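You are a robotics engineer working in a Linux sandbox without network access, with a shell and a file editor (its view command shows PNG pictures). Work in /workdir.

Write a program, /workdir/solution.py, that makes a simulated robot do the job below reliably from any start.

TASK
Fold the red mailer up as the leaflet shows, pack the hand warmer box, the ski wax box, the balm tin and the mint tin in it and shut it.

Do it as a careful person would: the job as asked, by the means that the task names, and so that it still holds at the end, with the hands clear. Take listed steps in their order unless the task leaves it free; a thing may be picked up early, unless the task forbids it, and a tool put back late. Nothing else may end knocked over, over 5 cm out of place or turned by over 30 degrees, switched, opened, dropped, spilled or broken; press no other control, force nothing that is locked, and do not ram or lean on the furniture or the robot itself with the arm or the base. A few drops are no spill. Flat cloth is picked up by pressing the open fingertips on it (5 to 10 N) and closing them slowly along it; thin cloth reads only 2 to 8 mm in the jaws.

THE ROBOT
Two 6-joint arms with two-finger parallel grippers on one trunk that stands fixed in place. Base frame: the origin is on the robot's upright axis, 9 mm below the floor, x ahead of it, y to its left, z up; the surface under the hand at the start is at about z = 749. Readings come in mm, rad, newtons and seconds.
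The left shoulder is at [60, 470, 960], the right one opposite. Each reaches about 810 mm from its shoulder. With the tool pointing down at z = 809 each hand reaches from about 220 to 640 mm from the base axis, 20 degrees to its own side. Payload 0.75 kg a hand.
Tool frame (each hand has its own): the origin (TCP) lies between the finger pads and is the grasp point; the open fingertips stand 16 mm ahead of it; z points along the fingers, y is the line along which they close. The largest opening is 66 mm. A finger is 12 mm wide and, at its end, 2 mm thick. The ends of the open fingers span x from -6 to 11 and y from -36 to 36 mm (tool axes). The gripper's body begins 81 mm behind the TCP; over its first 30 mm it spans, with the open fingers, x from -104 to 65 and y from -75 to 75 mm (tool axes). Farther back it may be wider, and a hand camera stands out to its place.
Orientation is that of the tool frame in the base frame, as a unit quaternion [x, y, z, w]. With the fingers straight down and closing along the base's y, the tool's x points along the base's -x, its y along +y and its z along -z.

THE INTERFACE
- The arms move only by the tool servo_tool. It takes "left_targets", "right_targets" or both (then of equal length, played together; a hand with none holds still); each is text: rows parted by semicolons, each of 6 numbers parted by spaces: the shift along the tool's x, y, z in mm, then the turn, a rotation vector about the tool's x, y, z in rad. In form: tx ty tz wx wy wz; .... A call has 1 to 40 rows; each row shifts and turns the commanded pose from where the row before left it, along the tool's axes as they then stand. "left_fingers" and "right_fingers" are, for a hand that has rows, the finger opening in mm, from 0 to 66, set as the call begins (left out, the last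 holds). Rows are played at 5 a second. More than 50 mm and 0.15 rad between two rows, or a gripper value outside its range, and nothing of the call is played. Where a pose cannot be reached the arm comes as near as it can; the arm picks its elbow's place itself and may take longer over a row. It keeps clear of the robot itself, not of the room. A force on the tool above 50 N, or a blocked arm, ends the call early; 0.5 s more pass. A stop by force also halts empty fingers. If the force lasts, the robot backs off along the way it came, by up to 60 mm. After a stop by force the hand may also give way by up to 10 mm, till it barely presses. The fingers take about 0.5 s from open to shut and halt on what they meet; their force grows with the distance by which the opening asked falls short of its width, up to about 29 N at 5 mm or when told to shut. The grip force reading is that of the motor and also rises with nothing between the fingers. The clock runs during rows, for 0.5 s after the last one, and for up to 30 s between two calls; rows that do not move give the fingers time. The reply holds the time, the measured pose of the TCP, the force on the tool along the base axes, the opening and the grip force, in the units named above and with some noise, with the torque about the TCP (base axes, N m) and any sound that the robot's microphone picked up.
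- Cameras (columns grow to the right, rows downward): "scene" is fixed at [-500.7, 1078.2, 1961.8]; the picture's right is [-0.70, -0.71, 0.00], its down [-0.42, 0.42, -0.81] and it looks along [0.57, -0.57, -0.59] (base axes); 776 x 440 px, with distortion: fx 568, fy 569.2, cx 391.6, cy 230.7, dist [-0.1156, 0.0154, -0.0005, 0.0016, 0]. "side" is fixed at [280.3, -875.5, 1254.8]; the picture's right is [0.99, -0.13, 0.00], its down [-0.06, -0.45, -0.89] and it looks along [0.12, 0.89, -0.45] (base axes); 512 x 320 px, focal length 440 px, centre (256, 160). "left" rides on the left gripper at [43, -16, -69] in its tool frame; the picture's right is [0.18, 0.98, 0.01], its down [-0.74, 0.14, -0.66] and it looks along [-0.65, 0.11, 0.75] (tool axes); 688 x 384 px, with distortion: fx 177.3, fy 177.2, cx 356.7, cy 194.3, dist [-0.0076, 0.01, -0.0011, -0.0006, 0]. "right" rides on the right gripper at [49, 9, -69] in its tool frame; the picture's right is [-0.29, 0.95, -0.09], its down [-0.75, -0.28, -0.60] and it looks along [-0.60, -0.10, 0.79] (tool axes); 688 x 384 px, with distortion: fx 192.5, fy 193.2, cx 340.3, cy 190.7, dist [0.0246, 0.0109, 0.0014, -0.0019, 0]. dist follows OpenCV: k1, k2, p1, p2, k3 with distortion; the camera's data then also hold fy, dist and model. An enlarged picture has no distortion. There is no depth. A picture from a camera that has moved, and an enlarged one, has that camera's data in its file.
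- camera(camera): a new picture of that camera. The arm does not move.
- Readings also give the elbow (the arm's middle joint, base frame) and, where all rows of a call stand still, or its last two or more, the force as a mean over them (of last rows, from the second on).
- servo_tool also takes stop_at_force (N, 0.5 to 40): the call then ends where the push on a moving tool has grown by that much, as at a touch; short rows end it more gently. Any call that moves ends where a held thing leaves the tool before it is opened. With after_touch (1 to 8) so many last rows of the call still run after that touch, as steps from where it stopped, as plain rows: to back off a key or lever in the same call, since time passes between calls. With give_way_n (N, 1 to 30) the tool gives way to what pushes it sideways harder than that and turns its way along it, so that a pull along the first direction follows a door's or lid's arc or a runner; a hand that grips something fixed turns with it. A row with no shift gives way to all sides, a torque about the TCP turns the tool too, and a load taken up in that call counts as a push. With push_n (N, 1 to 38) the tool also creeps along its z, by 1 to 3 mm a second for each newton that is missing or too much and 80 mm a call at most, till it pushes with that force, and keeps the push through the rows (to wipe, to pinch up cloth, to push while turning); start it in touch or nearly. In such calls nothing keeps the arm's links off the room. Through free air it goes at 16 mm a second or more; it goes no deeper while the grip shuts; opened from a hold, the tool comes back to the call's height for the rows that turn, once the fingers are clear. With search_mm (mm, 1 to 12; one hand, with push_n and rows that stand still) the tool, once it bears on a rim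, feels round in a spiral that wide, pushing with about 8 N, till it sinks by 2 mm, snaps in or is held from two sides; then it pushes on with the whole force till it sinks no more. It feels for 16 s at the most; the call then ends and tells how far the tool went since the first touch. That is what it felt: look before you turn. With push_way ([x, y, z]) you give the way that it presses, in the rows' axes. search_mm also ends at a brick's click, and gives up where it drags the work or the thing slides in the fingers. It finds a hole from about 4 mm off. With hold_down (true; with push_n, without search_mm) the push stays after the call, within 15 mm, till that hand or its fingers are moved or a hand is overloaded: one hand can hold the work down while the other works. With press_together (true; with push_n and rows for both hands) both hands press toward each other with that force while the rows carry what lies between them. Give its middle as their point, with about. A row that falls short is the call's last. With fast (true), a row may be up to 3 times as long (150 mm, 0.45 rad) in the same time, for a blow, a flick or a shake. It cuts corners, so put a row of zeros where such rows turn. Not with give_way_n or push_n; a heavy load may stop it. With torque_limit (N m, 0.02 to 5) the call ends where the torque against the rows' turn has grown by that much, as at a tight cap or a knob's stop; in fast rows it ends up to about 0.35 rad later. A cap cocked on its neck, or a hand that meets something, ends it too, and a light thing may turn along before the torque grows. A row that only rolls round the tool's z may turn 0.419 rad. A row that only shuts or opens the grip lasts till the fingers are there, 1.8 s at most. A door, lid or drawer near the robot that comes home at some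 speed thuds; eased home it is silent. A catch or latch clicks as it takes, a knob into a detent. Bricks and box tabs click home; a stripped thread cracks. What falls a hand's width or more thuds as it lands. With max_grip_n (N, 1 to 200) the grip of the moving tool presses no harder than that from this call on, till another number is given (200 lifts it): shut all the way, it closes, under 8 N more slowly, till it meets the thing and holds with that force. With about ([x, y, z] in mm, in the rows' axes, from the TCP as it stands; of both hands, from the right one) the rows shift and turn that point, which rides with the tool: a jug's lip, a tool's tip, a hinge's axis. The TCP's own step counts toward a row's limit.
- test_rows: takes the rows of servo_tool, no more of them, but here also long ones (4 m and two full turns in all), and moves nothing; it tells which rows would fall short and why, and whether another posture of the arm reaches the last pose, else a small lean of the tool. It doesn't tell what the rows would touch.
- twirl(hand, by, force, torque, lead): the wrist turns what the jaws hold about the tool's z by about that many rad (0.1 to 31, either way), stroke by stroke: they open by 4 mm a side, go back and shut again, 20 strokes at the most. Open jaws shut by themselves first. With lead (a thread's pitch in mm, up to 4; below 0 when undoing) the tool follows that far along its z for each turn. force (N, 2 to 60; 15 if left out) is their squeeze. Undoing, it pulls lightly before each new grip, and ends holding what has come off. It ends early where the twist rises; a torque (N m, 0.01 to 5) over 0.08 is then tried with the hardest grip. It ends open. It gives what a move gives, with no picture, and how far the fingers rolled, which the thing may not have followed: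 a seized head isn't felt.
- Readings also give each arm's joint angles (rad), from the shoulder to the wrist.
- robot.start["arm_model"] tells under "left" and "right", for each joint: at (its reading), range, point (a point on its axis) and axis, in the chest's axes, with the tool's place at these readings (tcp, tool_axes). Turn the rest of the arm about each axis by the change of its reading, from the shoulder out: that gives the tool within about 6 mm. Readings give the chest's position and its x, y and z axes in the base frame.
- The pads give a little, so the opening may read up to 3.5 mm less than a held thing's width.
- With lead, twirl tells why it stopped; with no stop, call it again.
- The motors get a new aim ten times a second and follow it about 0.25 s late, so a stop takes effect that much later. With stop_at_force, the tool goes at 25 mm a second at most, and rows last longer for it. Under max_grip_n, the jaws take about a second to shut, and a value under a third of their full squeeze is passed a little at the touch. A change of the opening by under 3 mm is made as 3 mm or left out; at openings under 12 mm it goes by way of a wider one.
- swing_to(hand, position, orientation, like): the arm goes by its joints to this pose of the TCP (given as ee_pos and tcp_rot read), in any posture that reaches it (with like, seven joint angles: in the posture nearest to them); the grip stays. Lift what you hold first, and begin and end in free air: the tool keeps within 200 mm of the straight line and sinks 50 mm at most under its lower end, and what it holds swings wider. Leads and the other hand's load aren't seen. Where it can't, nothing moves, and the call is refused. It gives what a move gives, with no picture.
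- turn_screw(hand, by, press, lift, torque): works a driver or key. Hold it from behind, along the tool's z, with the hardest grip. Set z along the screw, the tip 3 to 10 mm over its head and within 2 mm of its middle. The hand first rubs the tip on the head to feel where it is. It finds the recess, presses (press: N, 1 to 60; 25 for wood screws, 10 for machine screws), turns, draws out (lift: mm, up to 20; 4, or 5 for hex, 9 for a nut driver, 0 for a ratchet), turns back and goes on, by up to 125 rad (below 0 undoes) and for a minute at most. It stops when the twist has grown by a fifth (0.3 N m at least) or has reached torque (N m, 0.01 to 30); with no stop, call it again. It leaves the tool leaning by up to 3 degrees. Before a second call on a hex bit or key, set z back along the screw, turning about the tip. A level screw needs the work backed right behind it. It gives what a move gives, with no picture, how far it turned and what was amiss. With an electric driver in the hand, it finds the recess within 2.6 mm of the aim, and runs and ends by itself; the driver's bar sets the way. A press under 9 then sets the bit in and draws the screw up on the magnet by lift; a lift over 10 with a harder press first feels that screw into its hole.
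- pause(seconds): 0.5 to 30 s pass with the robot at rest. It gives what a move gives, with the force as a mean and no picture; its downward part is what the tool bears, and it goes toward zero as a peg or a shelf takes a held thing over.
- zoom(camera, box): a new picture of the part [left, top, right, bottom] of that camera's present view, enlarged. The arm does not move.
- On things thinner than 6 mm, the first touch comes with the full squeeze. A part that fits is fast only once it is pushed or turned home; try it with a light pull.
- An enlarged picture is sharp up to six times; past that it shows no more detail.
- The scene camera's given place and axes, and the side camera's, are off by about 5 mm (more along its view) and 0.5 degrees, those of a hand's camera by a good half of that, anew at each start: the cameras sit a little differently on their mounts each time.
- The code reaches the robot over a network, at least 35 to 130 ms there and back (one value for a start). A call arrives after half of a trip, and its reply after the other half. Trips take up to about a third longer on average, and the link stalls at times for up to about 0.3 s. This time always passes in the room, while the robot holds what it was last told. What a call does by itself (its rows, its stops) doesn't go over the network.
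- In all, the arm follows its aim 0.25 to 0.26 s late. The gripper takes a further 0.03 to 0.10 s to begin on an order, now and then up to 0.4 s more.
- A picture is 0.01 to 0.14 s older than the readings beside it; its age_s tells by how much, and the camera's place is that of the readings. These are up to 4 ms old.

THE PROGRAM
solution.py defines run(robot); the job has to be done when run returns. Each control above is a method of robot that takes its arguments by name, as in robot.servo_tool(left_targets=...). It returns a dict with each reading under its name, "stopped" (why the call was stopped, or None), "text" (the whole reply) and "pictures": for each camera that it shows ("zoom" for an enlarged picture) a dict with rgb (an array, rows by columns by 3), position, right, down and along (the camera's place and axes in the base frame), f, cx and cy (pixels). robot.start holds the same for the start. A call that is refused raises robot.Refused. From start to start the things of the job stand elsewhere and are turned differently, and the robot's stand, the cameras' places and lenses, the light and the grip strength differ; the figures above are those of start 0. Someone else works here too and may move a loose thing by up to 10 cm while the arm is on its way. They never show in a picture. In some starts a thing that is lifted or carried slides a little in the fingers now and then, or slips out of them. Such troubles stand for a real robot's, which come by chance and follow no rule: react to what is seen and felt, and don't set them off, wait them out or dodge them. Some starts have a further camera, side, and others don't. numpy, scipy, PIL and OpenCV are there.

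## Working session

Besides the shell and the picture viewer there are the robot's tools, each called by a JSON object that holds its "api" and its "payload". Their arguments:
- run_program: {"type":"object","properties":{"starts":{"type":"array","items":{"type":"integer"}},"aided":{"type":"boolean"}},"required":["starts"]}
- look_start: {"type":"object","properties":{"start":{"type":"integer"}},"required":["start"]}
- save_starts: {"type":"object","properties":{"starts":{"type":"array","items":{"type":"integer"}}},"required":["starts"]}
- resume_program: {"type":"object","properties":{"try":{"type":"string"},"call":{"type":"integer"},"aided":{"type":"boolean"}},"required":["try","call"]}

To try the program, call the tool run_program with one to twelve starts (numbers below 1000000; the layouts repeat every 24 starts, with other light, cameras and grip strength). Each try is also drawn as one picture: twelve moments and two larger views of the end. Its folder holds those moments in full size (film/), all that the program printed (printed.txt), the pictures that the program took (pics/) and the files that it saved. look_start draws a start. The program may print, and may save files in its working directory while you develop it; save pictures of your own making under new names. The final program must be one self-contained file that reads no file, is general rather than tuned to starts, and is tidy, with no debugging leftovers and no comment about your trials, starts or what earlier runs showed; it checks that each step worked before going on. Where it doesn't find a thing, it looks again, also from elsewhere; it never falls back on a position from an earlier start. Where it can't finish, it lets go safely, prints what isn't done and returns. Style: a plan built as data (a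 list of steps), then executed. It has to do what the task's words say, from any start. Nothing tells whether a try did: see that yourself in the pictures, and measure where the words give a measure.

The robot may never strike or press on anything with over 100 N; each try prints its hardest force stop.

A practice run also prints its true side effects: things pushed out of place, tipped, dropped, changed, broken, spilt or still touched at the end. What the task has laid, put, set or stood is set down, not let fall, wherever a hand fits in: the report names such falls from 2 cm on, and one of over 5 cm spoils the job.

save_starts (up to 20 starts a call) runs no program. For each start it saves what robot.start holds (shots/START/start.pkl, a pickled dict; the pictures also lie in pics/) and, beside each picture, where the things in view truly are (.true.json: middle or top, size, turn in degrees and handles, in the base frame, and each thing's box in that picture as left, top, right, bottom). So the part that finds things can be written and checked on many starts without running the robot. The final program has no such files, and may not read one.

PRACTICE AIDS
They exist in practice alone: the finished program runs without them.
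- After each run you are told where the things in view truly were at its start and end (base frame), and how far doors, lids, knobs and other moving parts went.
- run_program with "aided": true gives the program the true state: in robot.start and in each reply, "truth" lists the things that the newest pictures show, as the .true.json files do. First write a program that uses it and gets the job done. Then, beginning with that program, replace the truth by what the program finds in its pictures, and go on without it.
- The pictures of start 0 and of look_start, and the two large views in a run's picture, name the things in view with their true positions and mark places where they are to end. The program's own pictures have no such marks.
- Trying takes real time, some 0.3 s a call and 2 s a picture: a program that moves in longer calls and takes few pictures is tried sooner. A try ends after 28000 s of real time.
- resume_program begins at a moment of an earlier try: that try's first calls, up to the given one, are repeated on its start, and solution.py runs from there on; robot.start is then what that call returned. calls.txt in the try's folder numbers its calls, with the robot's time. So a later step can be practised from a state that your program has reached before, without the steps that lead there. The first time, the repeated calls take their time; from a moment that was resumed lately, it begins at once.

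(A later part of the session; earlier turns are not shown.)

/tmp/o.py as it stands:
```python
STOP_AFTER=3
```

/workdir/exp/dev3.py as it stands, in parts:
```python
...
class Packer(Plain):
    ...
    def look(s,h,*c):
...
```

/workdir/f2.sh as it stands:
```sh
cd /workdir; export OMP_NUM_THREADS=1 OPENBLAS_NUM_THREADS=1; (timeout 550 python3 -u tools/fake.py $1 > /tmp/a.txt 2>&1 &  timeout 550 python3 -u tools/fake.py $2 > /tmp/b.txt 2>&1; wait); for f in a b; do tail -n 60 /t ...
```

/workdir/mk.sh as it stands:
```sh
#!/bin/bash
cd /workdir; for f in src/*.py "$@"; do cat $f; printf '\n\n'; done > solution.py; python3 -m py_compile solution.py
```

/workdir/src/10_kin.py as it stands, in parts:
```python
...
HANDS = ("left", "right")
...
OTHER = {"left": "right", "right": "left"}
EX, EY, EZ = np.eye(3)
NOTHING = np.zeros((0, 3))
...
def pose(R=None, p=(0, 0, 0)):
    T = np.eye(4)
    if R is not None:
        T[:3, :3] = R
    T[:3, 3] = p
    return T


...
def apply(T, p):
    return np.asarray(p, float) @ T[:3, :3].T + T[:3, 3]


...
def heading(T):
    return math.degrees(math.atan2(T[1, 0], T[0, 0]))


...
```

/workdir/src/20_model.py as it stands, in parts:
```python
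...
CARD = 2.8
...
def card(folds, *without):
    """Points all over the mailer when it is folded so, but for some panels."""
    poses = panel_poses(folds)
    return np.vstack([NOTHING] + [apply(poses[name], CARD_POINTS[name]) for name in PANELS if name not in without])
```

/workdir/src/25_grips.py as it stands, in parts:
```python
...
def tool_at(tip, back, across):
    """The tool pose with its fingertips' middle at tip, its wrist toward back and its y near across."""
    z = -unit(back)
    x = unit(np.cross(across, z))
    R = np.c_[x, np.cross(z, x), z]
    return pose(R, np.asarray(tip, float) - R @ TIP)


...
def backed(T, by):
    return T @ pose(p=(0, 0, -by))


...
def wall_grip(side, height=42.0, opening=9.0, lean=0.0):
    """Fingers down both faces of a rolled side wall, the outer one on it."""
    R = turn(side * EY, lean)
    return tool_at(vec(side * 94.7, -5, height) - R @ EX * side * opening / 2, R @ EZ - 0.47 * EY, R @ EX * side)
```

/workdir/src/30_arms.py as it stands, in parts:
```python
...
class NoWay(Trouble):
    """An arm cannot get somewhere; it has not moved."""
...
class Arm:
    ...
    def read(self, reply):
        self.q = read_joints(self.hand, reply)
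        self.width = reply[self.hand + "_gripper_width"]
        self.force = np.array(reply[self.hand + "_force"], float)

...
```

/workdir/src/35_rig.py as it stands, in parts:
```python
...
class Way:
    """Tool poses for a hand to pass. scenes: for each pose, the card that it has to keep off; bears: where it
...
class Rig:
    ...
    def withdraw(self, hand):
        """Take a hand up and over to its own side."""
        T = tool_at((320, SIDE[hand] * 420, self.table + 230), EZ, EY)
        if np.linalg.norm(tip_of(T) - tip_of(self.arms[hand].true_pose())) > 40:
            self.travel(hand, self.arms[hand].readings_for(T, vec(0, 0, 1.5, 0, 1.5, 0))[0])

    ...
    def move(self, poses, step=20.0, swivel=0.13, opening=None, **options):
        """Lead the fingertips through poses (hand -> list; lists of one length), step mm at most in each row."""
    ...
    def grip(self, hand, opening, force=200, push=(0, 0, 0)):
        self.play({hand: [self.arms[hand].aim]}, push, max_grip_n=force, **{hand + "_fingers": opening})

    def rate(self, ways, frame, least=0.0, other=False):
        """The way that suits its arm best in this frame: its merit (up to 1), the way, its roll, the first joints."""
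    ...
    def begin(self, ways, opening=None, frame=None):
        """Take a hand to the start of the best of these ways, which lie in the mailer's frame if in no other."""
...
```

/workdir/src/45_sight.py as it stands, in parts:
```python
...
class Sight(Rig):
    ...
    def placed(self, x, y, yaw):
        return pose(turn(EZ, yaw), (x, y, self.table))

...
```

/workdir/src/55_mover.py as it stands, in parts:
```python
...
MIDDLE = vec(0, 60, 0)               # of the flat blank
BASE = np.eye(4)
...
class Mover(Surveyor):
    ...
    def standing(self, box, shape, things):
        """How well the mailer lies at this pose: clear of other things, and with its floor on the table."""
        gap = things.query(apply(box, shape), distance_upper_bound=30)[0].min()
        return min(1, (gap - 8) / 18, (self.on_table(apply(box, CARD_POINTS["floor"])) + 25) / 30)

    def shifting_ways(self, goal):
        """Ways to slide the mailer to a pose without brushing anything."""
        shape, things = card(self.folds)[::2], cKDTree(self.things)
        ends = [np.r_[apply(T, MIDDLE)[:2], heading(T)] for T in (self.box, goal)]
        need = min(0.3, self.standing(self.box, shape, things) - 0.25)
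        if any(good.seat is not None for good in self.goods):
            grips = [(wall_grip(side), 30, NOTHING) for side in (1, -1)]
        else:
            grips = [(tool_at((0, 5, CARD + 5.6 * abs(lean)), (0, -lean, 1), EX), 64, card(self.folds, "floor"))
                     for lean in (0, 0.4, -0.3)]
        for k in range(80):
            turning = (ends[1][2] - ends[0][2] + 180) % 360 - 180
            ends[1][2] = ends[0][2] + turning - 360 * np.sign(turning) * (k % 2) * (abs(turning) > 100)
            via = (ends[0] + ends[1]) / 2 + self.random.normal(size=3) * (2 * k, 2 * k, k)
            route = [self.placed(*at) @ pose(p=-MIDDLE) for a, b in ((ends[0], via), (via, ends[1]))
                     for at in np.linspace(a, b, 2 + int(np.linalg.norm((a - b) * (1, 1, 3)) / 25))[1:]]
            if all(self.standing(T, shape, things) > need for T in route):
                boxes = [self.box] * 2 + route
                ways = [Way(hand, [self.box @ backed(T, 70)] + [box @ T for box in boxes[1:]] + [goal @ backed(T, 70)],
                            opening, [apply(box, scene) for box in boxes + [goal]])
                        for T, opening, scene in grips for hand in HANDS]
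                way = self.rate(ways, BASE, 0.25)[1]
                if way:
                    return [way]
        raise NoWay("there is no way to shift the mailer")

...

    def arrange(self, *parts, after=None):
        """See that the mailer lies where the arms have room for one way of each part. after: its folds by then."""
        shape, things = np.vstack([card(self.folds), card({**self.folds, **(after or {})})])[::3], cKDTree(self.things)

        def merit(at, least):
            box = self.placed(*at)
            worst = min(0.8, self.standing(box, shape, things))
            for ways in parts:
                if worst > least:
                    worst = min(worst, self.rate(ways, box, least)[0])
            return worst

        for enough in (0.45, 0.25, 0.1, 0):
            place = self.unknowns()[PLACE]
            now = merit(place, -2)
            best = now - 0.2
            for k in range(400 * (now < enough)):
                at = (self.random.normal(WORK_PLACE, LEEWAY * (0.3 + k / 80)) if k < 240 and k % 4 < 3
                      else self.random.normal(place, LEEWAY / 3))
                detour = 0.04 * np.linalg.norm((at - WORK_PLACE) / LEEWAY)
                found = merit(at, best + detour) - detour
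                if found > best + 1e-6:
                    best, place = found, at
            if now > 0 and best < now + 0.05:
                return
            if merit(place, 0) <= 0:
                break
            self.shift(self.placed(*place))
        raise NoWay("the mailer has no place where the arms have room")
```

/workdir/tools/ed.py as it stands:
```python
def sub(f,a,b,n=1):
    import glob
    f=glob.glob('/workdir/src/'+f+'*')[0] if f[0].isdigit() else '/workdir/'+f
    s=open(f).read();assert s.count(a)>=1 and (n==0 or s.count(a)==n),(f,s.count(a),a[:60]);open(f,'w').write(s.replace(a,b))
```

```bash
cd /workdir && python3 - <<'E'
exec(open('/workdir/tools/ed.py').read())
s=open('src/55_mover.py').read()
a=s.index('    def shifting_ways');b=s.index('    def arrange')
s=s[:a]+'''    def routes(self, goal):
        """Rows of poses by which the mailer gets to a pose without brushing anything."""
        shape, things = card(self.folds)[::2], cKDTree(self.things)
        first, last = [np.r_[apply(T, MIDDLE)[:2], heading(T)] for T in (self.box, goal)]
        need, turning = min(0.3, self.standing(self.box, shape, things) - 0.25), (last[2] - first[2] + 180) % 360 - 180
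        for k in range(120):
            last[2] = first[2] + turning - 360 * np.sign(turning) * (k % 2) * (abs(turning) > 100)
            via = (first + last) / 2 + self.random.normal(size=3) * (2, 2, 1) * min(k, 60)
            route = [self.placed(*at) @ pose(p=-MIDDLE) for a, b in ((first, via), (via, last))
                     for at in np.linspace(a, b, 2 + int(np.linalg.norm((a - b) * (1, 1, 3)) / 25))[1:]]
            if all(self.standing(T, shape, things) > need for T in route):
                yield route

    def shifting_way(self, goal):
        """A way to slide the mailer to a pose or, if no arm can go that far, toward it."""
        if any(good.seat is not None for good in self.goods):
            grips = [(wall_grip(side), 30, NOTHING) for side in (1, -1)]
        else:
            grips = [(tool_at((0, 5, CARD + 5.6 * abs(lean)), (0, -lean, 1), EX), 64, card(self.folds, "floor"))
                     for lean in (0, 0.4, -0.3)]
        for share in (1, 0.6, 0.3):
            for route in itertools.islice(self.routes(goal), 12):
                boxes = [self.box] + route[:math.ceil(share * len(route))]
                ways = [Way(hand, [self.box @ backed(T, 70)] + [box @ T for box in boxes] + [boxes[-1] @ backed(T, 70)],
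                            opening, [apply(box, scene) for box in [self.box] + boxes + boxes[-1:]], note=boxes[-1])
                        for T, opening, scene in grips for hand in HANDS]
                way = self.rate(ways, BASE, 0.25 * share)[1]
                if way:
                    return way
        raise NoWay("there is no way to shift the mailer")

    def shift(self, goal):
        """Slide the mailer to a pose: with two fingertips on its floor or, once that is covered, by a side wall."""
        for _ in range(4):
            way = self.shifting_way(goal)
            hand = way.hand
            self.withdraw(OTHER[hand])
            _, start, *route, away = self.begin([way], frame=BASE).poses @ self.rolls[hand]
            self.move({hand: [backed(start, 8)]})
            self.move({hand: [start]}, step=3)
            if way.opening < 50:
                self.grip(hand, 0, 20)
                self.move({hand: route}, step=8)
                self.grip(hand, way.opening)
            else:
                self.move({hand: [start] * 3 + route}, step=8, swivel=0.07, push=(0, 0, -6))
            self.box = way.note
            self.move({hand: [away]}, step=12)
            self.look(hand)
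            if np.allclose(way.note, goal):
                break

'''+s[b:]
open('src/55_mover.py','w').write(s)
E
./mk.sh exp/dev3.py /tmp/o.py; ./f2.sh 17 3 | cut -c1-1500
```

```text
clear_table [] ok t=51 cpu=0;[array([ 360., -410.]), array([400., 410.]), array([300., 410.]), array([ 459., -424.])];[7.] raise_front [] ok t=69 cpu=0;   shift [433. -73.] -125;[8.] raise_front [] ok t=110 cpu=1;   shift [421. -43.] -112;[9. 9.] raise_front [] ok t=151 cpu=0;   shift [376.  -2.] -104;[7.] lift_strip [-1] ok t=180 cpu=1;[7.] lift_strip [1] ok t=194 cpu=0;   shift [ 342. -139.] -107;[8.] raise_back [] ok t=225 cpu=0;   shift [374. -53.] -108;[7.] raise_back [] ok t=258 cpu=1;   shift [394. -22.] -95;[3.] raise_back [] ok t=296 cpu=6;[ 9. 10.] fold_ears [-1] ok t=329 cpu=0;[10. 10.] fold_ears [1] ok t=362 cpu=0;   shift [405. -23.] -78;[ 6. 10.] roll_side [1] ok t=405 cpu=2;[2. 9.] roll_side [1] ok t=450 cpu=4;   shift [399. -30.] -100;[ 5. 10.] roll_side [-1] ok t=502 cpu=3;[ 0. 10.] roll_side [-1] ok t=539 cpu=4;[8.] pack ['hand warmer box', -1] ok t=568 cpu=0;   shift [391.   3.] -99;[8.] pack ['ski wax box', 1] ok t=607 cpu=0;[10.] pack ['balm tin', -1, 'hand warmer box'] ok t=632 cpu=0;[10.] pack ['mint tin', 1, 'ski wax box'] ok t=657 cpu=0;[9. 9. 8.] fold_flaps [] ok t=720 cpu=0;   shift [438. -46.] -90;[ 8. 10. 10.] shut [] ok t=789 cpu=1;
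clear_table [] ok t=65 cpu=1;[array([ 400., -410.]), array([440., 410.]), array([540., 410.]), array([ 300., -410.])];   shift [377. -62.] -103;[8.] raise_front [] ok t=115 cpu=1;   shift [427. -59.] -124;[8.] raise_front [] ok t=147 cpu=1;   shift [393. -24.] -95;[ 9. 10.] raise_front [] ok t=192 cpu=0;[5.] lift_strip [-1] ok t=207 cpu=0;[7.] lift_strip [1] ok t=222 cpu=0;   shift [ 345. -135.] -104;[8.] raise_back [] ok t=253 cpu=0;[10.] raise_back [] ok t=271 cpu=0;   shift [396. -29.] -95;[3.] raise_back [] ok t=312 cpu=5;[10. 10.] fold_ears [-1] ok t=344 cpu=0;[10. 10.] fold_ears [1] ok t=377 cpu=0;   shift [398. -29.] -83;[ 6. 10.] roll_side [1] ok t=419 cpu=2;[2. 9.] roll_side [1] ok t=465 cpu=4;   shift [396. -21.] -99;[ 5. 10.] roll_side [-1] ok t=517 cpu=3;[ 0. 10.] roll_side [-1] ok t=553 cpu=4;[7.] pack ['hand warmer box', -1] ok t=582 cpu=0;[5.] pack ['ski wax box', 1] ok t=611 cpu=0;[10.] pack ['balm tin', -1, 'hand warmer box'] ok t=639 cpu=0;[10.] pack ['mint tin', 1, 'ski wax box'] ok t=667 cpu=0;   shift [355. -17.] -87;[8. 8. 8.] fold_flaps [] ok t=747 cpu=7;   shift [397. -33.] -92;[ 8. 10. 10.] shut [] ok t=819 cpu=1;
```

{"api": "run_program", "payload": {"starts": [3,16,8,14], "aided": true}}

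```text
start 3: the program ran to its end; ended at 529 s after 315 calls; force stops 0; side effects: none; picture: runs/057_start3/film.png
truly, at the start (base frame, mm): red mailer middle [483.0, 46.0, 751.0], turned 85.0 degrees; hand warmer box middle [420.0, -251.0, 758.0], turned 152.0 degrees; red mailer inside top [479.0, 47.0, 753.0], turned 85.0 degrees; ski wax box middle [417.0, 305.0, 758.0], turned 141.0 degrees; balm tin middle [361.0, 265.0, 759.0], turned -19.0 degrees; mint tin middle [317.0, -225.0, 758.0], turned -15.0 degrees; red mailer right back ear middle [415.0, 166.0, 751.0], turned to 0.0 degrees (shut 90.0, open 0.0); red mailer right lid wing middle [334.0, 164.0, 751.0], turned to 0.0 degrees (shut 90.0, open 0.0); red mailer right outer wall middle [494.0, 168.0, 751.0], turned to -0.0 degrees (shut 90.0, open 0.0); red mailer right wall top middle [498.0, 200.0, 751.0], turned to -0.0 degrees (shut 90.0, open 0.0); red mailer back wall middle [403.0, 54.0, 751.0], turned to -0.0 degrees (shut 90.0, open 0.0); red mailer lid middle [324.0, 61.0, 751.0], turned to -0.0 degrees (shut 90.0, open 0.0); red mailer right inner wall middle [500.0, 232.0, 751.0], turned to -0.0 degrees (shut 90.0, open 0.0); red mailer tuck flap middle [249.0, 68.0, 751.0], turned to -0.0 degrees (shut 90.0, open 0.0); red mailer left lid wing middle [314.0, -41.0, 751.0], turned to 0.0 degrees (shut 90.0, open 0.0); red mailer left back ear middle [394.0, -58.0, 751.0], turned to 0.0 degrees (shut 90.0, open 0.0)
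truly, at the end (base frame, mm): red mailer middle [462.0, 33.0, 751.0], turned 80.0 degrees; hand warmer box middle [398.0, -410.0, 758.0], turned -180.0 degrees; red mailer inside top [458.0, 34.0, 753.0], turned 80.0 degrees; ski wax box middle [440.0, 413.0, 758.0], turned 180.0 degrees; balm tin middle [539.0, 412.0, 759.0], turned 63.0 degrees; mint tin middle [299.0, -410.0, 758.0], turned 0.0 degrees; red mailer right wall top middle [490.0, 186.0, 751.0], turned to -0.0 degrees (shut 90.0, open 0.0); red mailer right inner wall middle [496.0, 217.0, 751.0], turned to -0.0 degrees (shut 90.0, open 0.0); red mailer right outer wall middle [484.0, 154.0, 751.0], turned to 0.0 degrees (shut 90.0, open 0.0); red mailer right front ear middle [560.0, 130.0, 751.0], turned to 0.0 degrees (shut 90.0, open 0.0); red mailer right back ear middle [404.0, 158.0, 751.0], turned to 0.0 degrees (shut 90.0, open 0.0); red mailer front wall middle [541.0, 19.0, 751.0], turned to 0.0 degrees (shut 90.0, open 0.0); red mailer back wall middle [382.0, 48.0, 751.0], turned to -0.0 degrees (shut 90.0, open 0.0); red mailer right lid wing middle [323.0, 164.0, 751.0], turned to 0.0 degrees (shut 90.0, open 0.0); red mailer lid middle [305.0, 62.0, 751.0], turned to 0.0 degrees (shut 90.0, open 0.0); red mailer left front ear middle [519.0, -92.0, 751.0], turned to 0.0 degrees (shut 90.0, open 0.0)
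truly, parts that move: red mailer right back ear turns from 90 (shut) to 0 (open) degrees: 0 at the start, 0 to 0 on the way, 0 at the end; red mailer right lid wing turns from 90 (shut) to 0 (open) degrees: 0 at the start, 0 to 0 on the way, 0 at the end; red mailer right outer wall turns from 90 (shut) to 0 (open) degrees: -0 at the start, -0 to 0.1 on the way, 0 at the end; red mailer right wall top turns from 90 (shut) to 0 (open) degrees: -0 at the start, -0 to -0 on the way, -0 at the end; red mailer back wall turns from 90 (shut) to 0 (open) degrees: -0 at the start, -0 to -0 on the way, -0 at the end; red mailer lid turns from 90 (shut) to 0 (open) degrees: -0 at the start, -0 to -0 on the way, 0 at the end; red mailer right inner wall turns from 90 (shut) to 0 (open) degrees: -0 at the start, -0 to -0 on the way, -0 at the end; red mailer tuck flap turns from 90 (shut) to 0 (open) degrees: -0 at the start, -0 to -0 on the way, -0 at the end

start 16: the program ran to its end; ended at 728 s after 428 calls; force stops 0; side effects: none; picture: runs/057_start16/film.png
truly, at the start (base frame, mm): red mailer middle [315.0, -32.0, 733.0], turned -66.0 degrees; hand warmer box middle [335.0, 385.0, 740.0], turned -29.0 degrees; red mailer inside top [319.0, -31.0, 735.0], turned -66.0 degrees; ski wax box middle [444.0, -364.0, 741.0], turned -51.0 degrees; balm tin middle [597.0, -126.0, 740.0], turned -103.0 degrees; mint tin middle [362.0, 194.0, 740.0], turned 164.0 degrees; red mailer right outer wall middle [365.0, -144.0, 733.0], turned to -0.0 degrees (shut 90.0, open 0.0); red mailer right front ear middle [289.0, -167.0, 733.0], turned to -0.0 degrees (shut 90.0, open 0.0); red mailer right wall top middle [379.0, -173.0, 733.0], turned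 to -0.0 degrees (shut 90.0, open 0.0); red mailer right back ear middle [433.0, -102.0, 733.0], turned to 0.0 degrees (shut 90.0, open 0.0); red mailer front wall middle [242.0, -65.0, 733.0], turned to 0.0 degrees (shut 90.0, open 0.0); red mailer right inner wall middle [392.0, -202.0, 733.0], turned to -0.0 degrees (shut 90.0, open 0.0); red mailer back wall middle [389.0, 1.0, 733.0], turned to -0.0 degrees (shut 90.0, open 0.0); red mailer right lid wing middle [503.0, -61.0, 733.0], turned to 0.0 degrees (shut 90.0, open 0.0); red mailer lid middle [461.0, 33.0, 733.0], turned to -0.0 degrees (shut 90.0, open 0.0); red mailer left outer wall middle [265.0, 80.0, 733.0], turned to -0.0 degrees (shut 90.0, open 0.0)
truly, at the end (base frame, mm): red mailer middle [338.0, -48.0, 733.0], turned -66.0 degrees; hand warmer box middle [335.0, 385.0, 740.0], turned -29.0 degrees; red mailer inside top [342.0, -46.0, 735.0], turned -66.0 degrees; ski wax box middle [392.0, -415.0, 741.0], turned 179.0 degrees; balm tin middle [492.0, -415.0, 740.0], turned -122.0 degrees; mint tin middle [462.0, 407.0, 740.0], turned 180.0 degrees; red mailer left back ear middle [364.0, 87.0, 733.0], turned to 0.1 degrees (shut 90.0, open 0.0); red mailer left lid wing middle [441.0, 112.0, 733.0], turned to 0.4 degrees (shut 90.0, open 0.0); red mailer back wall middle [411.0, -14.0, 733.0], turned to 0.0 degrees (shut 90.0, open 0.0); red mailer lid middle [483.0, 18.0, 733.0], turned to 0.0 degrees (shut 90.0, open 0.0); red mailer left outer wall middle [287.0, 64.0, 733.0], turned to 0.2 degrees (shut 90.0, open 0.0); red mailer left wall top middle [274.0, 93.0, 733.0], turned to -0.1 degrees (shut 90.0, open 0.0); red mailer left inner wall middle [261.0, 122.0, 733.0], turned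 to -0.3 degrees (shut 90.0, open 0.0); red mailer tuck flap middle [552.0, 49.0, 733.0], turned to 0.0 degrees (shut 90.0, open 0.0); red mailer left front ear middle [223.0, 23.0, 746.0], turned to -0.1 degrees (shut 90.0, open 0.0); red mailer front wall middle [268.0, -79.0, 747.0], turned to 29.1 degrees (shut 90.0, open 0.0)
truly, parts that move: red mailer right outer wall turns from 90 (shut) to 0 (open) degrees: -0 at the start, -0 to 0.1 on the way, -0 at the end; red mailer right front ear turns from 90 (shut) to 0 (open) degrees: -0 at the start, -0.1 to -0 on the way, -0.1 at the end; red mailer right wall top turns from 90 (shut) to 0 (open) degrees: -0 at the start, -0 to 0.5 on the way, 0.5 at the end; red mailer right back ear turns from 90 (shut) to 0 (open) degrees: 0 at the start, 0 to 0.1 on the way, 0.1 at the end; red mailer front wall turns from 90 (shut) to 0 (open) degrees: 0 at the start, 0 to 65.3 on the way, 29.1 at the end; red mailer right inner wall turns from 90 (shut) to 0 (open) degrees: -0 at the start, -0 to 0.5 on the way, 0.5 at the end; red mailer back wall turns from 90 (shut) to 0 (open) degrees: -0 at the start, -0 to 0.2 on the way, 0 at the end; red mailer right lid wing turns from 90 (shut) to 0 (open) degrees: 0 at the start, 0 to 0.6 on the way, 0.6 at the end

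start 8: the program ran to its end; ended at 583 s after 342 calls; force stops 0; side effects: post box is still touched; post box flap is still touched; post box right side is still touched; post box right roll is still touched; post box right inner is still touched; post balm was dropped, not set down; picture: runs/057_start8/film.png
truly, at the start (base frame, mm): red mailer middle [418.0, 45.0, 733.0], turned 154.0 degrees; hand warmer box middle [248.0, 269.0, 741.0], turned -88.0 degrees; red mailer inside top [416.0, 42.0, 735.0], turned 154.0 degrees; ski wax box middle [503.0, -327.0, 741.0], turned 179.0 degrees; balm tin middle [425.0, 207.0, 741.0], turned -140.0 degrees; mint tin middle [333.0, -374.0, 740.0], turned -142.0 degrees; red mailer tuck flap middle [314.0, -165.0, 733.0], turned to -0.0 degrees (shut 90.0, open 0.0); red mailer right front ear middle [352.0, 166.0, 733.0], turned to -0.0 degrees (shut 90.0, open 0.0); red mailer left lid wing middle [439.0, -144.0, 733.0], turned to 0.0 degrees (shut 90.0, open 0.0); red mailer lid middle [347.0, -98.0, 733.0], turned to -0.0 degrees (shut 90.0, open 0.0); red mailer front wall middle [454.0, 117.0, 733.0], turned to 0.0 degrees (shut 90.0, open 0.0); red mailer right outer wall middle [308.0, 100.0, 733.0], turned to -0.0 degrees (shut 90.0, open 0.0); red mailer right wall top middle [279.0, 114.0, 733.0], turned to -0.0 degrees (shut 90.0, open 0.0); red mailer right inner wall middle [251.0, 128.0, 733.0], turned to -0.0 degrees (shut 90.0, open 0.0); red mailer left back ear middle [484.0, -75.0, 733.0], turned to 0.0 degrees (shut 90.0, open 0.0); red mailer back wall middle [382.0, -27.0, 733.0], turned to -0.0 degrees (shut 90.0, open 0.0)
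truly, at the end (base frame, mm): red mailer middle [199.0, -204.0, 834.0], turned 93.0 degrees; hand warmer box middle [320.0, 411.0, 741.0], turned 1.0 degrees; red mailer inside top [195.0, -204.0, 835.0], turned 93.0 degrees; ski wax box middle [440.0, -410.0, 741.0], turned 180.0 degrees; balm tin middle [283.0, 414.0, 760.0], turned -80.0 degrees; mint tin middle [333.0, -374.0, 740.0], turned -142.0 degrees; red mailer right front ear middle [271.0, -87.0, 832.0], turned to 0.0 degrees (shut 90.0, open 0.0); red mailer left inner wall middle [210.0, -389.0, 845.0], turned to -0.5 degrees (shut 90.0, open 0.0); red mailer left front ear middle [284.0, -311.0, 832.0], turned to 0.8 degrees (shut 90.0, open 0.0); red mailer right wall top middle [190.0, -49.0, 834.0], turned to -0.0 degrees (shut 90.0, open 0.0); red mailer left wall top middle [208.0, -358.0, 841.0], turned to -0.7 degrees (shut 90.0, open 0.0); red mailer right inner wall middle [188.0, -18.0, 834.0], turned to -0.0 degrees (shut 90.0, open 0.0); red mailer right outer wall middle [192.0, -82.0, 834.0], turned to 0.0 degrees (shut 90.0, open 0.0); red mailer left outer wall middle [206.0, -326.0, 837.0], turned to 7.3 degrees (shut 90.0, open 0.0); red mailer front wall middle [279.0, -199.0, 832.0], turned to 0.2 degrees (shut 90.0, open 0.0); red mailer right back ear middle [113.0, -96.0, 835.0], turned to 0.0 degrees (shut 90.0, open 0.0)
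truly, parts that move: red mailer tuck flap turns from 90 (shut) to 0 (open) degrees: -0 at the start, -0 to -0 on the way, -0 at the end; red mailer right front ear turns from 90 (shut) to 0 (open) degrees: -0 at the start, -0 to -0 on the way, 0 at the end; red mailer left lid wing turns from 90 (shut) to 0 (open) degrees: 0 at the start, 0 to 1.4 on the way, 1.3 at the end; red mailer lid turns from 90 (shut) to 0 (open) degrees: -0 at the start, -0 to -0 on the way, -0 at the end; red mailer front wall turns from 90 (shut) to 0 (open) degrees: 0 at the start, 0 to 0.2 on the way, 0.2 at the end; red mailer right outer wall turns from 90 (shut) to 0 (open) degrees: -0 at the start, -0 to 0.1 on the way, 0 at the end; red mailer right wall top turns from 90 (shut) to 0 (open) degrees: -0 at the start, -0 to -0 on the way, -0 at the end; red mailer right inner wall turns from 90 (shut) to 0 (open) degrees: -0 at the start, -0 to -0 on the way, -0 at the end

start 14: the program ran to its end; ended at 937 s after 521 calls; force stops 0; side effects: none; picture: runs/057_start14/film.png
truly, at the start (base frame, mm): red mailer middle [357.0, 6.0, 735.0], turned -93.0 degrees; hand warmer box middle [453.0, -316.0, 741.0], turned -24.0 degrees; red mailer inside top [361.0, 6.0, 736.0], turned -93.0 degrees; ski wax box middle [340.0, -300.0, 742.0], turned 87.0 degrees; balm tin middle [326.0, 293.0, 742.0], turned -116.0 degrees; mint tin middle [445.0, 304.0, 742.0], turned -64.0 degrees; red mailer left wall top middle [364.0, 161.0, 735.0], turned to -0.0 degrees (shut 90.0, open 0.0); red mailer left outer wall middle [363.0, 128.0, 735.0], turned to -0.0 degrees (shut 90.0, open 0.0); red mailer left inner wall middle [366.0, 192.0, 735.0], turned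 to -0.0 degrees (shut 90.0, open 0.0); red mailer left back ear middle [441.0, 115.0, 735.0], turned to 0.0 degrees (shut 90.0, open 0.0); red mailer left front ear middle [283.0, 122.0, 735.0], turned to -0.0 degrees (shut 90.0, open 0.0); red mailer left lid wing middle [521.0, 102.0, 735.0], turned to 0.0 degrees (shut 90.0, open 0.0); red mailer back wall middle [438.0, 2.0, 735.0], turned to -0.0 degrees (shut 90.0, open 0.0); red mailer front wall middle [277.0, 10.0, 735.0], turned to 0.0 degrees (shut 90.0, open 0.0); red mailer lid middle [516.0, -1.0, 735.0], turned to -0.0 degrees (shut 90.0, open 0.0); red mailer right front ear middle [273.0, -103.0, 735.0], turned to -0.0 degrees (shut 90.0, open 0.0)
truly, at the end (base frame, mm): red mailer middle [616.0, -380.0, 744.0], turned 135.0 degrees; hand warmer box middle [395.0, -410.0, 741.0], turned 0.0 degrees; red mailer inside top [613.0, -382.0, 746.0], turned 135.0 degrees; ski wax box middle [514.0, -409.0, 742.0], turned 1.0 degrees; balm tin middle [294.0, 411.0, 742.0], turned 0.0 degrees; mint tin middle [393.0, 411.0, 742.0], turned 0.0 degrees; red mailer right lid wing middle [431.0, -417.0, 756.0], turned to 1.5 degrees (shut 90.0, open 0.0); red mailer right back ear middle [481.0, -354.0, 758.0], turned to 2.1 degrees (shut 90.0, open 0.0); red mailer tuck flap middle [451.0, -542.0, 744.0], turned to 1.2 degrees (shut 90.0, open 0.0); red mailer lid middle [504.0, -490.0, 755.0], turned to -18.6 degrees (shut 90.0, open 0.0); red mailer back wall middle [559.0, -435.0, 758.0], turned to 0.1 degrees (shut 90.0, open 0.0); red mailer right inner wall middle [486.0, -247.0, 750.0], turned to 14.9 degrees (shut 90.0, open 0.0); red mailer right wall top middle [507.0, -269.0, 744.0], turned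 to -1.5 degrees (shut 90.0, open 0.0); red mailer right outer wall middle [529.0, -292.0, 744.0], turned to -0.1 degrees (shut 90.0, open 0.0); red mailer left lid wing middle [576.0, -564.0, 755.0], turned to 0.4 degrees (shut 90.0, open 0.0); leaflet middle [804.0, 283.0, 866.0], turned -81.0 degrees
truly, parts that move: red mailer left wall top turns from 90 (shut) to 0 (open) degrees: -0 at the start, -4.9 to 1.3 on the way, -1.2 at the end; red mailer left outer wall turns from 90 (shut) to 0 (open) degrees: -0 at the start, -1.4 to 1.5 on the way, 1.5 at the end; red mailer left inner wall turns from 90 (shut) to 0 (open) degrees: -0 at the start, -0 to 47.4 on the way, 17.5 at the end; red mailer left back ear turns from 90 (shut) to 0 (open) degrees: 0 at the start, -0.2 to 0.1 on the way, -0.2 at the end; red mailer left front ear turns from 90 (shut) to 0 (open) degrees: -0 at the start, -0.1 to -0 on the way, -0.1 at the end; red mailer left lid wing turns from 90 (shut) to 0 (open) degrees: 0 at the start, 0 to 0.7 on the way, 0.4 at the end; red mailer back wall turns from 90 (shut) to 0 (open) degrees: -0 at the start, -0.2 to 2 on the way, 0.1 at the end; red mailer front wall turns from 90 (shut) to 0 (open) degrees: 0 at the start, 0 to 97 on the way, 59.7 at the end
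```

```bash
cd /workdir
for s in 3 16 8 14; do echo == $s; grep -v '^   carry\|^ spot\|moved' runs/057_start$s/log.txt | cut -c1-170 | head -34; done
```

```text
== 3
# cal [-1.1 -1.   1. ]
## While trying to clear the middle of the table: the fingers missed the balm tin.
## at [('clear_table', 1665), ('park', 1284), ('carry', 1261)] c136
   release c138 l e[ 0.3  0.5 -1.1] w17.9 d(0 0 -0) 
   release c140 l e[-0.   0.6 -0.5] w17.9 d(0 0 -0) 
# recover c149 t216 v36:2 cpu1 (482 45 85) d(-0 0 -0) 
   shift c197 l e[ 0.4  0.6 -1.1] w64.4 d(-0 0 -0) 
   shift c198 l e[-0.4  0.7  1.1] w64.4 d(-0 0 -0) 
   shift c199 l e[ 10.7 -10.1   0.9] w64.4 d(0 -1 -0) 
   shift c200 l e[ 0.2 -1.4  0. ] w64.4 d(11 18 55) 
# shift c208 t318 v43:2 cpu1 (480 45 85) d(-0 1 0) 
   shift c210 l e[ 1.9  0.  -2.2] w64.4 d(-0 1 0) 
   shift c211 l e[ 0.3 -0.7  0.7] w64.4 d(-0 1 0) 
   shift c212 l e[ 5.8 -8.8  0.2] w65.1 d(11 -19 4) 
   shift c213 l e[-0.4  0.8 -1.1] w65.9 d(-97 63 -115) 
# shift c244 t394 v45:7 cpu16 (382 -49 -34) d(-97 63 -115) 
## While trying to fold the front wall up: the mailer's shape cannot be made out.
## at [('raise_front', 1498), ('crank', 1455), ('alone', 1446), ('arrange', 1374), ('shift', 1343), ('look', 1892), ('look', 1002)] c244
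# recover c277 t456 v52:7 cpu17 (382 -49 -34) d(-97 63 -115) 
   shift c281 r e[-0.2  0.1 -1.6] w65.9 d(-97 63 -115) 
   shift c282 r e[0.1 0.3 0.4] w65.9 d(-97 63 -115) 
   shift c283 r e[-12.2   0.2  -0.1] w65.5 d(-94 63 -114) 
   shift c284 r e[ 0.2  0.7 -0.3] w65.9 d(-110 64 178) 
# shift c315 t528 v59:7 cpu16 (378 -64 -102) d(-110 64 178) 
## While trying to fold the front wall up: the mailer's shape cannot be made out.
## at [('raise_front', 1498), ('crank', 1455), ('alone', 1446), ('arrange', 1374), ('shift', 1343), ('look', 1892), ('look', 1002)] c315
## stop
== 16
# cal [ 3.2  3.5 -0.2]
## While trying to clear the middle of the table: the fingers missed the ski wax box.
## at [('clear_table', 1665), ('park', 1284), ('carry', 1261)] c125
   release c127 r e[-0.2 -1.1 -2. ] w18.1 d(0 0 -0) 
   release c129 r e[ 0.  -0.4 -0.6] w18.1 d(0 0 -0) 
# recover c137 t197 v35:2 cpu1 (318 -28 -65) d(-0 0 0) 
   shift c185 r e[-0.4 -1.1 -0.7] w64.3 d(-0 0 0) 
   shift c186 r e[-1.5 -0.1  1.3] w64.3 d(-0 0 0) 
   shift c187 r e[-11.1  -4.1   1.1] w63.8 d(-2 -0 0) 
   shift c188 r e[ 0.4  0.3 -1. ] w64.3 d(59 34 -41) 
# shift c196 t296 v42:2 cpu1 (319 -30 -65) d(-0 -0 0) 
   shift c198 r e[-1.1  0.1 -0.2] w64.3 d(-0 -0 0) 
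   shift c199 r e[-0.5  0.   0.7] w64.3 d(-0 -0 0) 
   shift c200 r e[-10.4  -3.2   1.2] w63.8 d(-0 -0 0) 
   shift c201 r e[ 0.4 -0.1 -1.5] w64.3 d(63 32 -38) 
# shift c209 t322 v44:2 cpu1 (319 -31 -65) d(-0 -0 0) 
   crank c213 r e[-1.5  1.3  0.5] w64.3 d(-0 -0 0) 
   crank c214 r e[-0.8  0.3  1.1] w64.3 d(-0 -0 0) 
   crank c215 r e[-0.3  1.   1.1] w63.4 d(-0 -0 0) 
   crank c216 r e[-0.5  2.4  1.2] w59.8 d(-0 -0 0) 
   crank c217 r e[-0.1 -0.6 -6.3] w41.6 d(-1 1 0) F=14
   crank c218 r e[ 0.5 -4.2  2.1] w63.0 d(-1 0 0) F=14
   crank c219 r e[ 0.3  1.2 -0.5] w65.5 d(-2 -6 0) F=12
# crank c227 t354 v46:2 cpu1 (325 -30 -66) d(0 -0 -1) F=12
   shift c229 r e[-1.  -0.7 -0.7] w65.5 d(0 -0 -1) F=12
   shift c230 r e[-0.6  0.3  1.8] w65.5 d(0 -0 -1) F=12
   shift c231 r e[-10.4  -3.9   0.8] w65.3 d(0 -0 -1) F=12
   shift c232 r e[ 0.9  0.5 -1. ] w65.5 d(54 30 -44) F=12
# shift c240 t378 v48:2 cpu1 (325 -30 -66) d(1 -0 -1) 
   shift c243 r e[-0.3 -0.5 -0.9] w65.5 d(1 -0 -1) F=12
   shift c244 r e[-1.4  0.5  2.2] w65.5 d(1 -0 -1) F=12
   shift c245 r e[-11.3  -3.3   1.7] w65.3 d(-0 0 -1) F=12
   shift c246 r e[ 0.7  1.  -0.9] w65.5 d(61 33 -41) F=12
# shift c254 t401 v50:2 cpu1 (325 -30 -66) d(-0 0 -1) 
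== 8
# cal [-0.3 -0.9 -0.9]
  TEXT ["left hand out of reach, approached as far as the arm can: row 23 (row 23: the arm would meet the robot's body; short by 17.0 mm and 0.035 rad)"]
## While trying to clear the middle of the table: a move was cut short: out of reach.
## at [('clear_table', 1665), ('park', 1284), ('carry', 1262), ('move', 600), ('play', 1903), ('play', 581)] c151
# recover c160 t250 v37:2 cpu1 (417 44 154) d(0 1 0) 
  TEXT ['heard: thud']
   shift c216 r e[-0.4  1.9 -1.2] w65.5 d(0 1 0) 
   shift c217 r e[-0.5 -2.4  1.1] w65.5 d(1 4 0) 
   shift c218 r e[ 2.3 -1.4  0.6] w65.5 d(-75 -77 -53) 
   shift c219 r e[ 1.1 -1.  -1.2] w65.5 d(10 0 43) 
# shift c232 t357 v51:3 cpu3 (386 -63 -152) d(-0 1 0) 
   crank c235 r e[-0.6  0.7 -1. ] w65.5 d(-0 1 0) 
   crank c236 r e[-1.   0.4  1.7] w65.5 d(1 1 0) 
   crank c237 r e[-1.4 -0.1  0.9] w65.5 d(1 2 0) 
   crank c238 r e[-1.3  0.5  0.9] w61.2 d(1 2 0) 
   crank c239 r e[  6.1   3.4 -12.7] w25.4 d(-5 9 -1) 
   crank c240 r e[ 2.7 -3.   1.8] w64.7 d(-2 3 -1) 
   crank c241 r e[ 0.3  0.5 -0.9] w65.5 d(0 4 -1) tilt32 
# crank c272 t436 v54:7 cpu17 (386 -63 -152) d(132 -195 115) tilt2 F=22/0 o-=-1/7
## While trying to fold the front wall up: the mailer's shape cannot be made out.
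## at [('raise_front', 1498), ('crank', 1470), ('look', 1892), ('look', 1002)] c272
# recover c305 t504 v61:7 cpu16 (386 -63 -152) d(132 -195 115) tilt2 F=22/0 o-=-1/7
   shift c308 r e[ 0.9 -0.9 -0.1] w65.5 d(132 -195 115) tilt2 o-=7
   shift c309 r e[ 1.2 -0.8 -0.5] w65.5 d(132 -195 115) tilt2 o-=7
   shift c310 r e[ 5.8 -9.7 -2. ] w65.5 d(132 -195 115) tilt2 o-=7
   shift c311 r e[-0.2 -0.1 -1.6] w65.5 d(116 -241 141) tilt2 o-=7
# shift c342 t583 v68:7 cpu15 (433 -77 -126) d(116 -241 141) tilt2 F=22/0 o-=-1/7
## While trying to fold the front wall up: the mailer's shape cannot be made out.
## at [('raise_front', 1502), ('alone', 1446), ('arrange', 1374), ('shift', 1343), ('look', 1892), ('look', 1002)] c342
## stop
== 14
# cal [3.4 0.1 0.6]
   shift c172 r e[0.6 0.4 0.2] w63.7 d(0 -0 0) 
   shift c173 r e[-0.5  1.   2. ] w63.7 d(1 -2 0) 
   shift c174 r e[-0.8 -1.2  1.1] w63.7 d(-68 -22 5) 
   shift c175 r e[-0.1  0.3  0.7] w63.7 d(4 0 -7) 
# shift c183 t289 v38:2 cpu1 (372 -65 -98) d(0 -0 -0) 
   crank c186 r e[ 2.1 -1.6 -2. ] w63.7 d(0 -0 -0) 
   crank c187 r e[ 0.6 -0.8  2.2] w63.5 d(1 -1 -0) 
   crank c188 r e[-0.3 -0.1  1.4] w63.5 d(2 -2 -0) 
   crank c189 r e[-0.1  0.5  1.4] w58.7 d(3 -0 -0) 
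   crank c190 r e[ 1.6  0.5 -5.9] w41.4 d(2 -0 -0) F=17
   crank c191 r e[-1.9 -1.4  3.5] w65.1 d(6 -6 -0) F=17
   crank c192 r e[-1.   0.7  1.3] w66.0 d(5 -6 -0) F=17
# crank c200 t320 v40:2 cpu1 (378 -61 -98) d(1 -0 -0) F=17
   shift c204 l e[-0.4 -0.5 -2. ] w63.7 d(1 -0 -0) F=17
   shift c205 l e[0.2 0.1 0.1] w63.7 d(1 -0 -0) F=17
   shift c206 l e[ 0.5 -1.9  0. ] w63.7 d(122 -60 -13) F=17
   shift c207 l e[-0.3 -0.2 -1.8] w63.7 d(-7 7 31) F=17
# shift c215 t356 v42:2 cpu1 (427 67 -85) d(1 1 0) 
   shift c217 l e[-0.1  0.3 -0.8] w63.7 d(1 1 0) F=17
   shift c218 l e[ 0.2 -0.   0.6] w63.7 d(0 0 -1) F=17
   shift c219 l e[-2.4  2.   0.4] w63.7 d(-91 -26 18) F=17
   shift c220 l e[-0.1 -1.8 -1.8] w63.7 d(5 0 -4) F=17
# shift c228 t384 v44:2 cpu1 (430 -29 -103) d(1 -0 -1) 
   shift c232 r e[ 0.8 -1.9 -2.7] w66.0 d(1 -0 -1) F=17
   shift c233 r e[-1.1 -1.2  1.7] w66.0 d(2 -2 -1) F=17
   shift c234 r e[-1.6 -1.3  1.8] w66.0 d(-60 -22 3) F=17
   shift c235 r e[-0.1 -1.4 -1. ] w66.0 d(8 5 -15) F=17
# shift c243 t410 v46:2 cpu1 (433 -94 -107) d(2 0 -0) 
   shift c246 r e[ 1.4 -0.3 -0.9] w66.0 d(2 0 -0) F=17
   shift c247 r e[ 0.  -0.6  1.1] w65.8 d(3 -1 -0) F=17
   shift c248 r e[-1.8  0.4  2.5] w65.8 d(8 -4 6) F=17
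   shift c249 r e[-0.1  0.8  0.8] w66.0 d(3 -3 -9) F=17
# shift c258 t433 v48:2 cpu1 (438 -89 -113) d(1 -1 -0) 
```

```bash
cd /workdir && for s in 16 14; do echo == $s; grep -v '^   carry\|^ spot\|moved\|^   shift\|^## at' runs/057_start$s/log.txt | cut -c1-170 | tail -n +17 | head -64; done; grep -B8 -A3 'missed the' runs/057_start{3,16}/log.txt | cut -c24-170 | head -30
```

```text
== 16
# shift c254 t401 v50:2 cpu1 (325 -30 -66) d(-0 0 -1) 
   crank c256 r e[0.7 0.4 0.1] w65.5 d(-0 0 -1) F=12
   crank c257 r e[ 0.3 -0.1  0.7] w65.3 d(-0 0 -1) F=12
   crank c258 r e[0.2 0.2 1.3] w65.1 d(-0 0 -1) F=12
   crank c259 r e[1.4 2.9 0.7] w56.7 d(-0 0 -1) F=12
   crank c260 r e[ 0.8 -0.8 -0.1] w52.9 d(-0 0 -1) F=65
   crank c261 r e[-0.8 -2.2  4.3] w64.3 d(-0 0 -1) F=29
   crank c262 r e[ 0.2 -0.1 -0.6] w65.9 d(-0 0 -1) F=29
# crank c271 t434 v52:2 cpu1 (325 -30 -66) d(-1 -0 -1) F=29
# shift c286 t459 v54:2 cpu1 (328 -31 -66) d(1 0 -1) 
# shift c305 t492 v56:3 cpu3 (331 -34 -66) d(-0 1 -0) 
# shift c330 t541 v59:4 cpu6 (332 -35 -65) d(1 0 -0) 
# shift c350 t585 v63:3 cpu3 (338 -41 -65) d(-0 0 0) 
## While trying to fold the front wall up: the mailer has no place where the arms have room.
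# recover c359 t600 v66:2 cpu1 (337 -41 -65) d(-0 -0 0) 
# shift c374 t627 v68:2 cpu0 (338 -42 -65) d(0 0 0) 
# shift c389 t653 v70:2 cpu0 (338 -41 -65) d(-0 -0 0) 
# shift c408 t688 v72:3 cpu3 (339 -42 -65) d(-0 -0 0) 
# shift c428 t728 v75:3 cpu3 (341 -44 -65) d(-0 -0 0) 
## While trying to fold the front wall up: the mailer has no place where the arms have room.
## stop
== 14
   lead_on c263 r e[-2.2  1.   1.3] w2.3 d(5 -4 -0) F=81
   let_go c264 r e[-1.4  0.9  1.3] w26.2 d(5 -5 -0) F=66
   let_go c265 r e[0.1 1.2 1. ] w26.2 d(4 -6 -1) F=63
# raise_front c273 t463 v50:2 cpu1 (443 -89 -112) d(2 -1 -1) F=64
# shift c302 t512 v52:5 cpu9 (478 -42 -99) d(1 1 0) 
   press c306 l e[ 0.1 -2.1 -0.5] w49.9 d(1 1 0) F=63
   press c307 l e[-0.  -0.4  0.7] w49.9 d(-0 -1 0) F=63
   press c308 l e[ 0.3 -0.4  0.8] w49.9 d(-0 0 0) F=63
   flatten_front c311 r e[-0.9 -4.6 -1.2] w39.8 d(-4 -33 -10) F=97
   flatten_front c312 r e[-1.9 -3.2 -1.1] w39.8 d(-6 -46 -14) F=91
   flatten_front c313 r e[  2.   -6.2 -16. ] w39.8 d(-7 -48 -14) F=90
   flatten_front c314 r e[  4.4 -10.5 -18.4] w39.1 d(-7 -48 -14) F=91
   flatten_front c315 r e[-1.4  0.5 -0.2] w40.0 d(-7 -48 -14) F=63
   let_go c316 l e[0.9 0.2 0.5] w49.9 d(-7 -48 -14) F=63
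   let_go c317 l e[ 1.9 -0.3 -1.7] w49.9 d(-4 -46 -14) F=63
# flatten_front c327 t555 v57:2 cpu1 (524 -45 -85) d(3 -1 -0) F=64 fe+=1 fe-=-1
# shift c343 t583 v59:2 cpu1 (390 11 -92) d(0 -1 -1) 
   crank c347 l e[ 0.2 -1.4 -1.4] w64.9 d(0 -1 -1) F=63
   crank c348 l e[ 0.3 -1.6  0.1] w64.6 d(0 -1 -1) F=63
   crank c349 l e[ 0.5 -1.2  0.2] w64.6 d(0 -1 -1) F=63
   crank c350 l e[ 1.7 -1.3  0.2] w59.1 d(1 -1 -1) F=63
   crank c351 l e[-0.2 -0.8 -1.7] w52.4 d(-2 -2 -1) F=63 i-=47
   crank c352 l e[-1.8  0.6  1.9] w64.9 d(-4 -4 -1) F=63 t-=-5 i-=19
   crank c353 l e[ 0.2 -0.   0.3] w66.0 d(-8 1 0) F=63 i-=19
# crank c362 t617 v61:2 cpu1 (388 3 -93) d(0 -0 -0) i-=19
   crank c365 r e[ 1.  -1.5 -0.5] w66.0 d(0 -0 -0) F=63
   crank c366 r e[ 0.2 -0.5  1.1] w66.0 d(2 -1 -0) F=63
   crank c367 r e[-0.3 -0.4  1.1] w65.5 d(2 -1 -0) F=63
   crank c368 r e[-2.5 -0.6  1.2] w57.0 d(0 -1 -0) F=63
   crank c369 r e[0.  0.6 0. ] w52.7 d(1 -3 -0) F=63 i+=48
   crank c370 r e[0.8 2.2 3.8] w64.4 d(4 -3 -0) F=63 t+=-4 i+=20
   crank c371 r e[ 0.5  0.  -0.6] w65.5 d(8 -1 -0) F=62 i+=19
# crank c385 t659 v63:3 cpu3 (389 11 -93) d(0 -0 -0) i+=19
# shift c405 t699 v66:3 cpu3 (342 -127 -100) d(1 -1 -1) 
   crank c409 r e[-0.  -1.  -0.3] w56.6 d(1 -1 -1) F=62 i+=19
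   crank c410 r e[-0.2 -0.6  1.2] w56.6 d(1 -1 -1) F=62 i+=19
   crank c411 r e[-0.5 -0.9  1.2] w56.4 d(1 -1 -1) F=62 i+=19
   crank c412 r e[-1.4 -1.7  0.4] w49.9 d(-1 -2 -1) F=62 i+=19
   crank c413 r e[ 0.2 -0.6 -0.6] w43.9 d(1 -1 -1) F=62 i+=19 be+=53
   crank c414 r e[1.3 2.1 6.6] w64.4 d(5 -3 -1) F=62 i+=19 be+=23
   crank c415 r e[-1.4  0.  -1.4] w66.0 d(1 -1 -1) tilt30 F=62 o+=2 i+=20 be+=23
  TEXT ['the right forearm leant on something, up to 11 N']
  TEXT ['heard: thud']
# crank c446 t779 v69:7 cpu16 (342 -127 -100) d(397 12 124) tilt8 lid=-0/-18 be+=22/18
## While trying to fold the back wall up: the mailer's shape cannot be made out.
# recover c479 t849 v76:7 cpu16 (342 -127 -100) d(397 12 124) tilt8 lid=-0/-18
   pinch c483 r e[-1.1  0.5  1.3] w26.0 d(375 5 122) tilt9 F=60 B=2 lid=-18 o+=3 i+=19 be+=-7 w+=2
   pinch c484 r e[-0.9 -2.4  1.6] w0.0 d(376 18 124) tilt10 F=60 lid=-19 i+=15 be+=2
## While trying to fold the back wall up: the fingers missed the card.
   release c486 r e[-0.4  0.   0.2] w17.9 d(376 18 124) tilt10 F=60 lid=-19 i+=15 be+=2
   release c488 r e[ 1.4 -1.3 -1.8] w17.9 d(376 18 124) tilt10 F=60 lid=-19 i+=15 be+=2
# recover c520 t932 v83:7 cpu16 (342 -127 -100) d(376 18 124) tilt10 lid=-0/-19 be+=22/2
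## stop
-  moved ski wax box [440.0, 413.0, 759.0] 180.0 0 in box [361.9  74.8   9.4]
-   carry c127 l e[ 1.7  0.2 -0.8] w43.3 d(0 0 -0) 
-   carry c128 l e[ 1.7  1.  -2.3] w49.9 d(0 0 -0) 
-   carry c129 l e[ 1.4  1.2 -1. ] w49.9 d(0 0 -0) 
- spot balm tin 1 [ 0.3 -1.8] [-0.8 -0.2] -17
-  moved balm tin [391.0, 317.0, 759.0] -20.0 0 in box [262.  115.3   9.4]
-   carry c135 l e[-0.8 -0.4 -0.1] w65.9 d(0 0 -0) 
-   carry c136 l e[ 0.6  1.9 -3. ] w0.0 d(0 0 -0) 
:## While trying to clear the middle of the table: the fingers missed the balm tin.
-## at [('clear_table', 1665), ('park', 1284), ('carry', 1261)] c136
-   release c138 l e[ 0.3  0.5 -1.1] w17.9 d(0 0 -0) 
-   release c140 l e[-0.   0.6 -0.5] w17.9 d(0 0 -0) 

t- spot balm tin 1 [-0.9 -0.4] [-1.3 -1.3] 47
t- spot mint tin 1 [-0.6  0.2] [-1.  -0.5] 1
t- spot hand warmer box 1 [ 0.3 -1.1] [ 0.  -2.5] 0
t- spot ski wax box 1 [-1.  -0.7] [0.  0.5] 0
t-  moved ski wax box [401.0, -345.0, 741.0] -50.0 0 in box [320.9 -48.7   9.4]
t-  moved ski wax box [376.0, -335.0, 741.0] -50.0 0 in box [301.6 -67.5   9.4]
t-   carry c124 r e[-0.5  0.3 -0.3] w60.9 d(0 0 -0) 
t-   carry c125 r e[-1.4 -2.9 -3.5] w0.0 d(0 0 -0) 
t:## While trying to clear the middle of the table: the fingers missed the ski wax box.
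t-## at [('clear_table', 1665), ('park', 1284), ('carry', 1261)] c125
t-   release c127 r e[-0.2 -1.1 -2. ] w18.1 d(0 0 -0) 
t-   release c129 r e[ 0.  -0.4 -0.6] w18.1 d(0 0 -0) 
```

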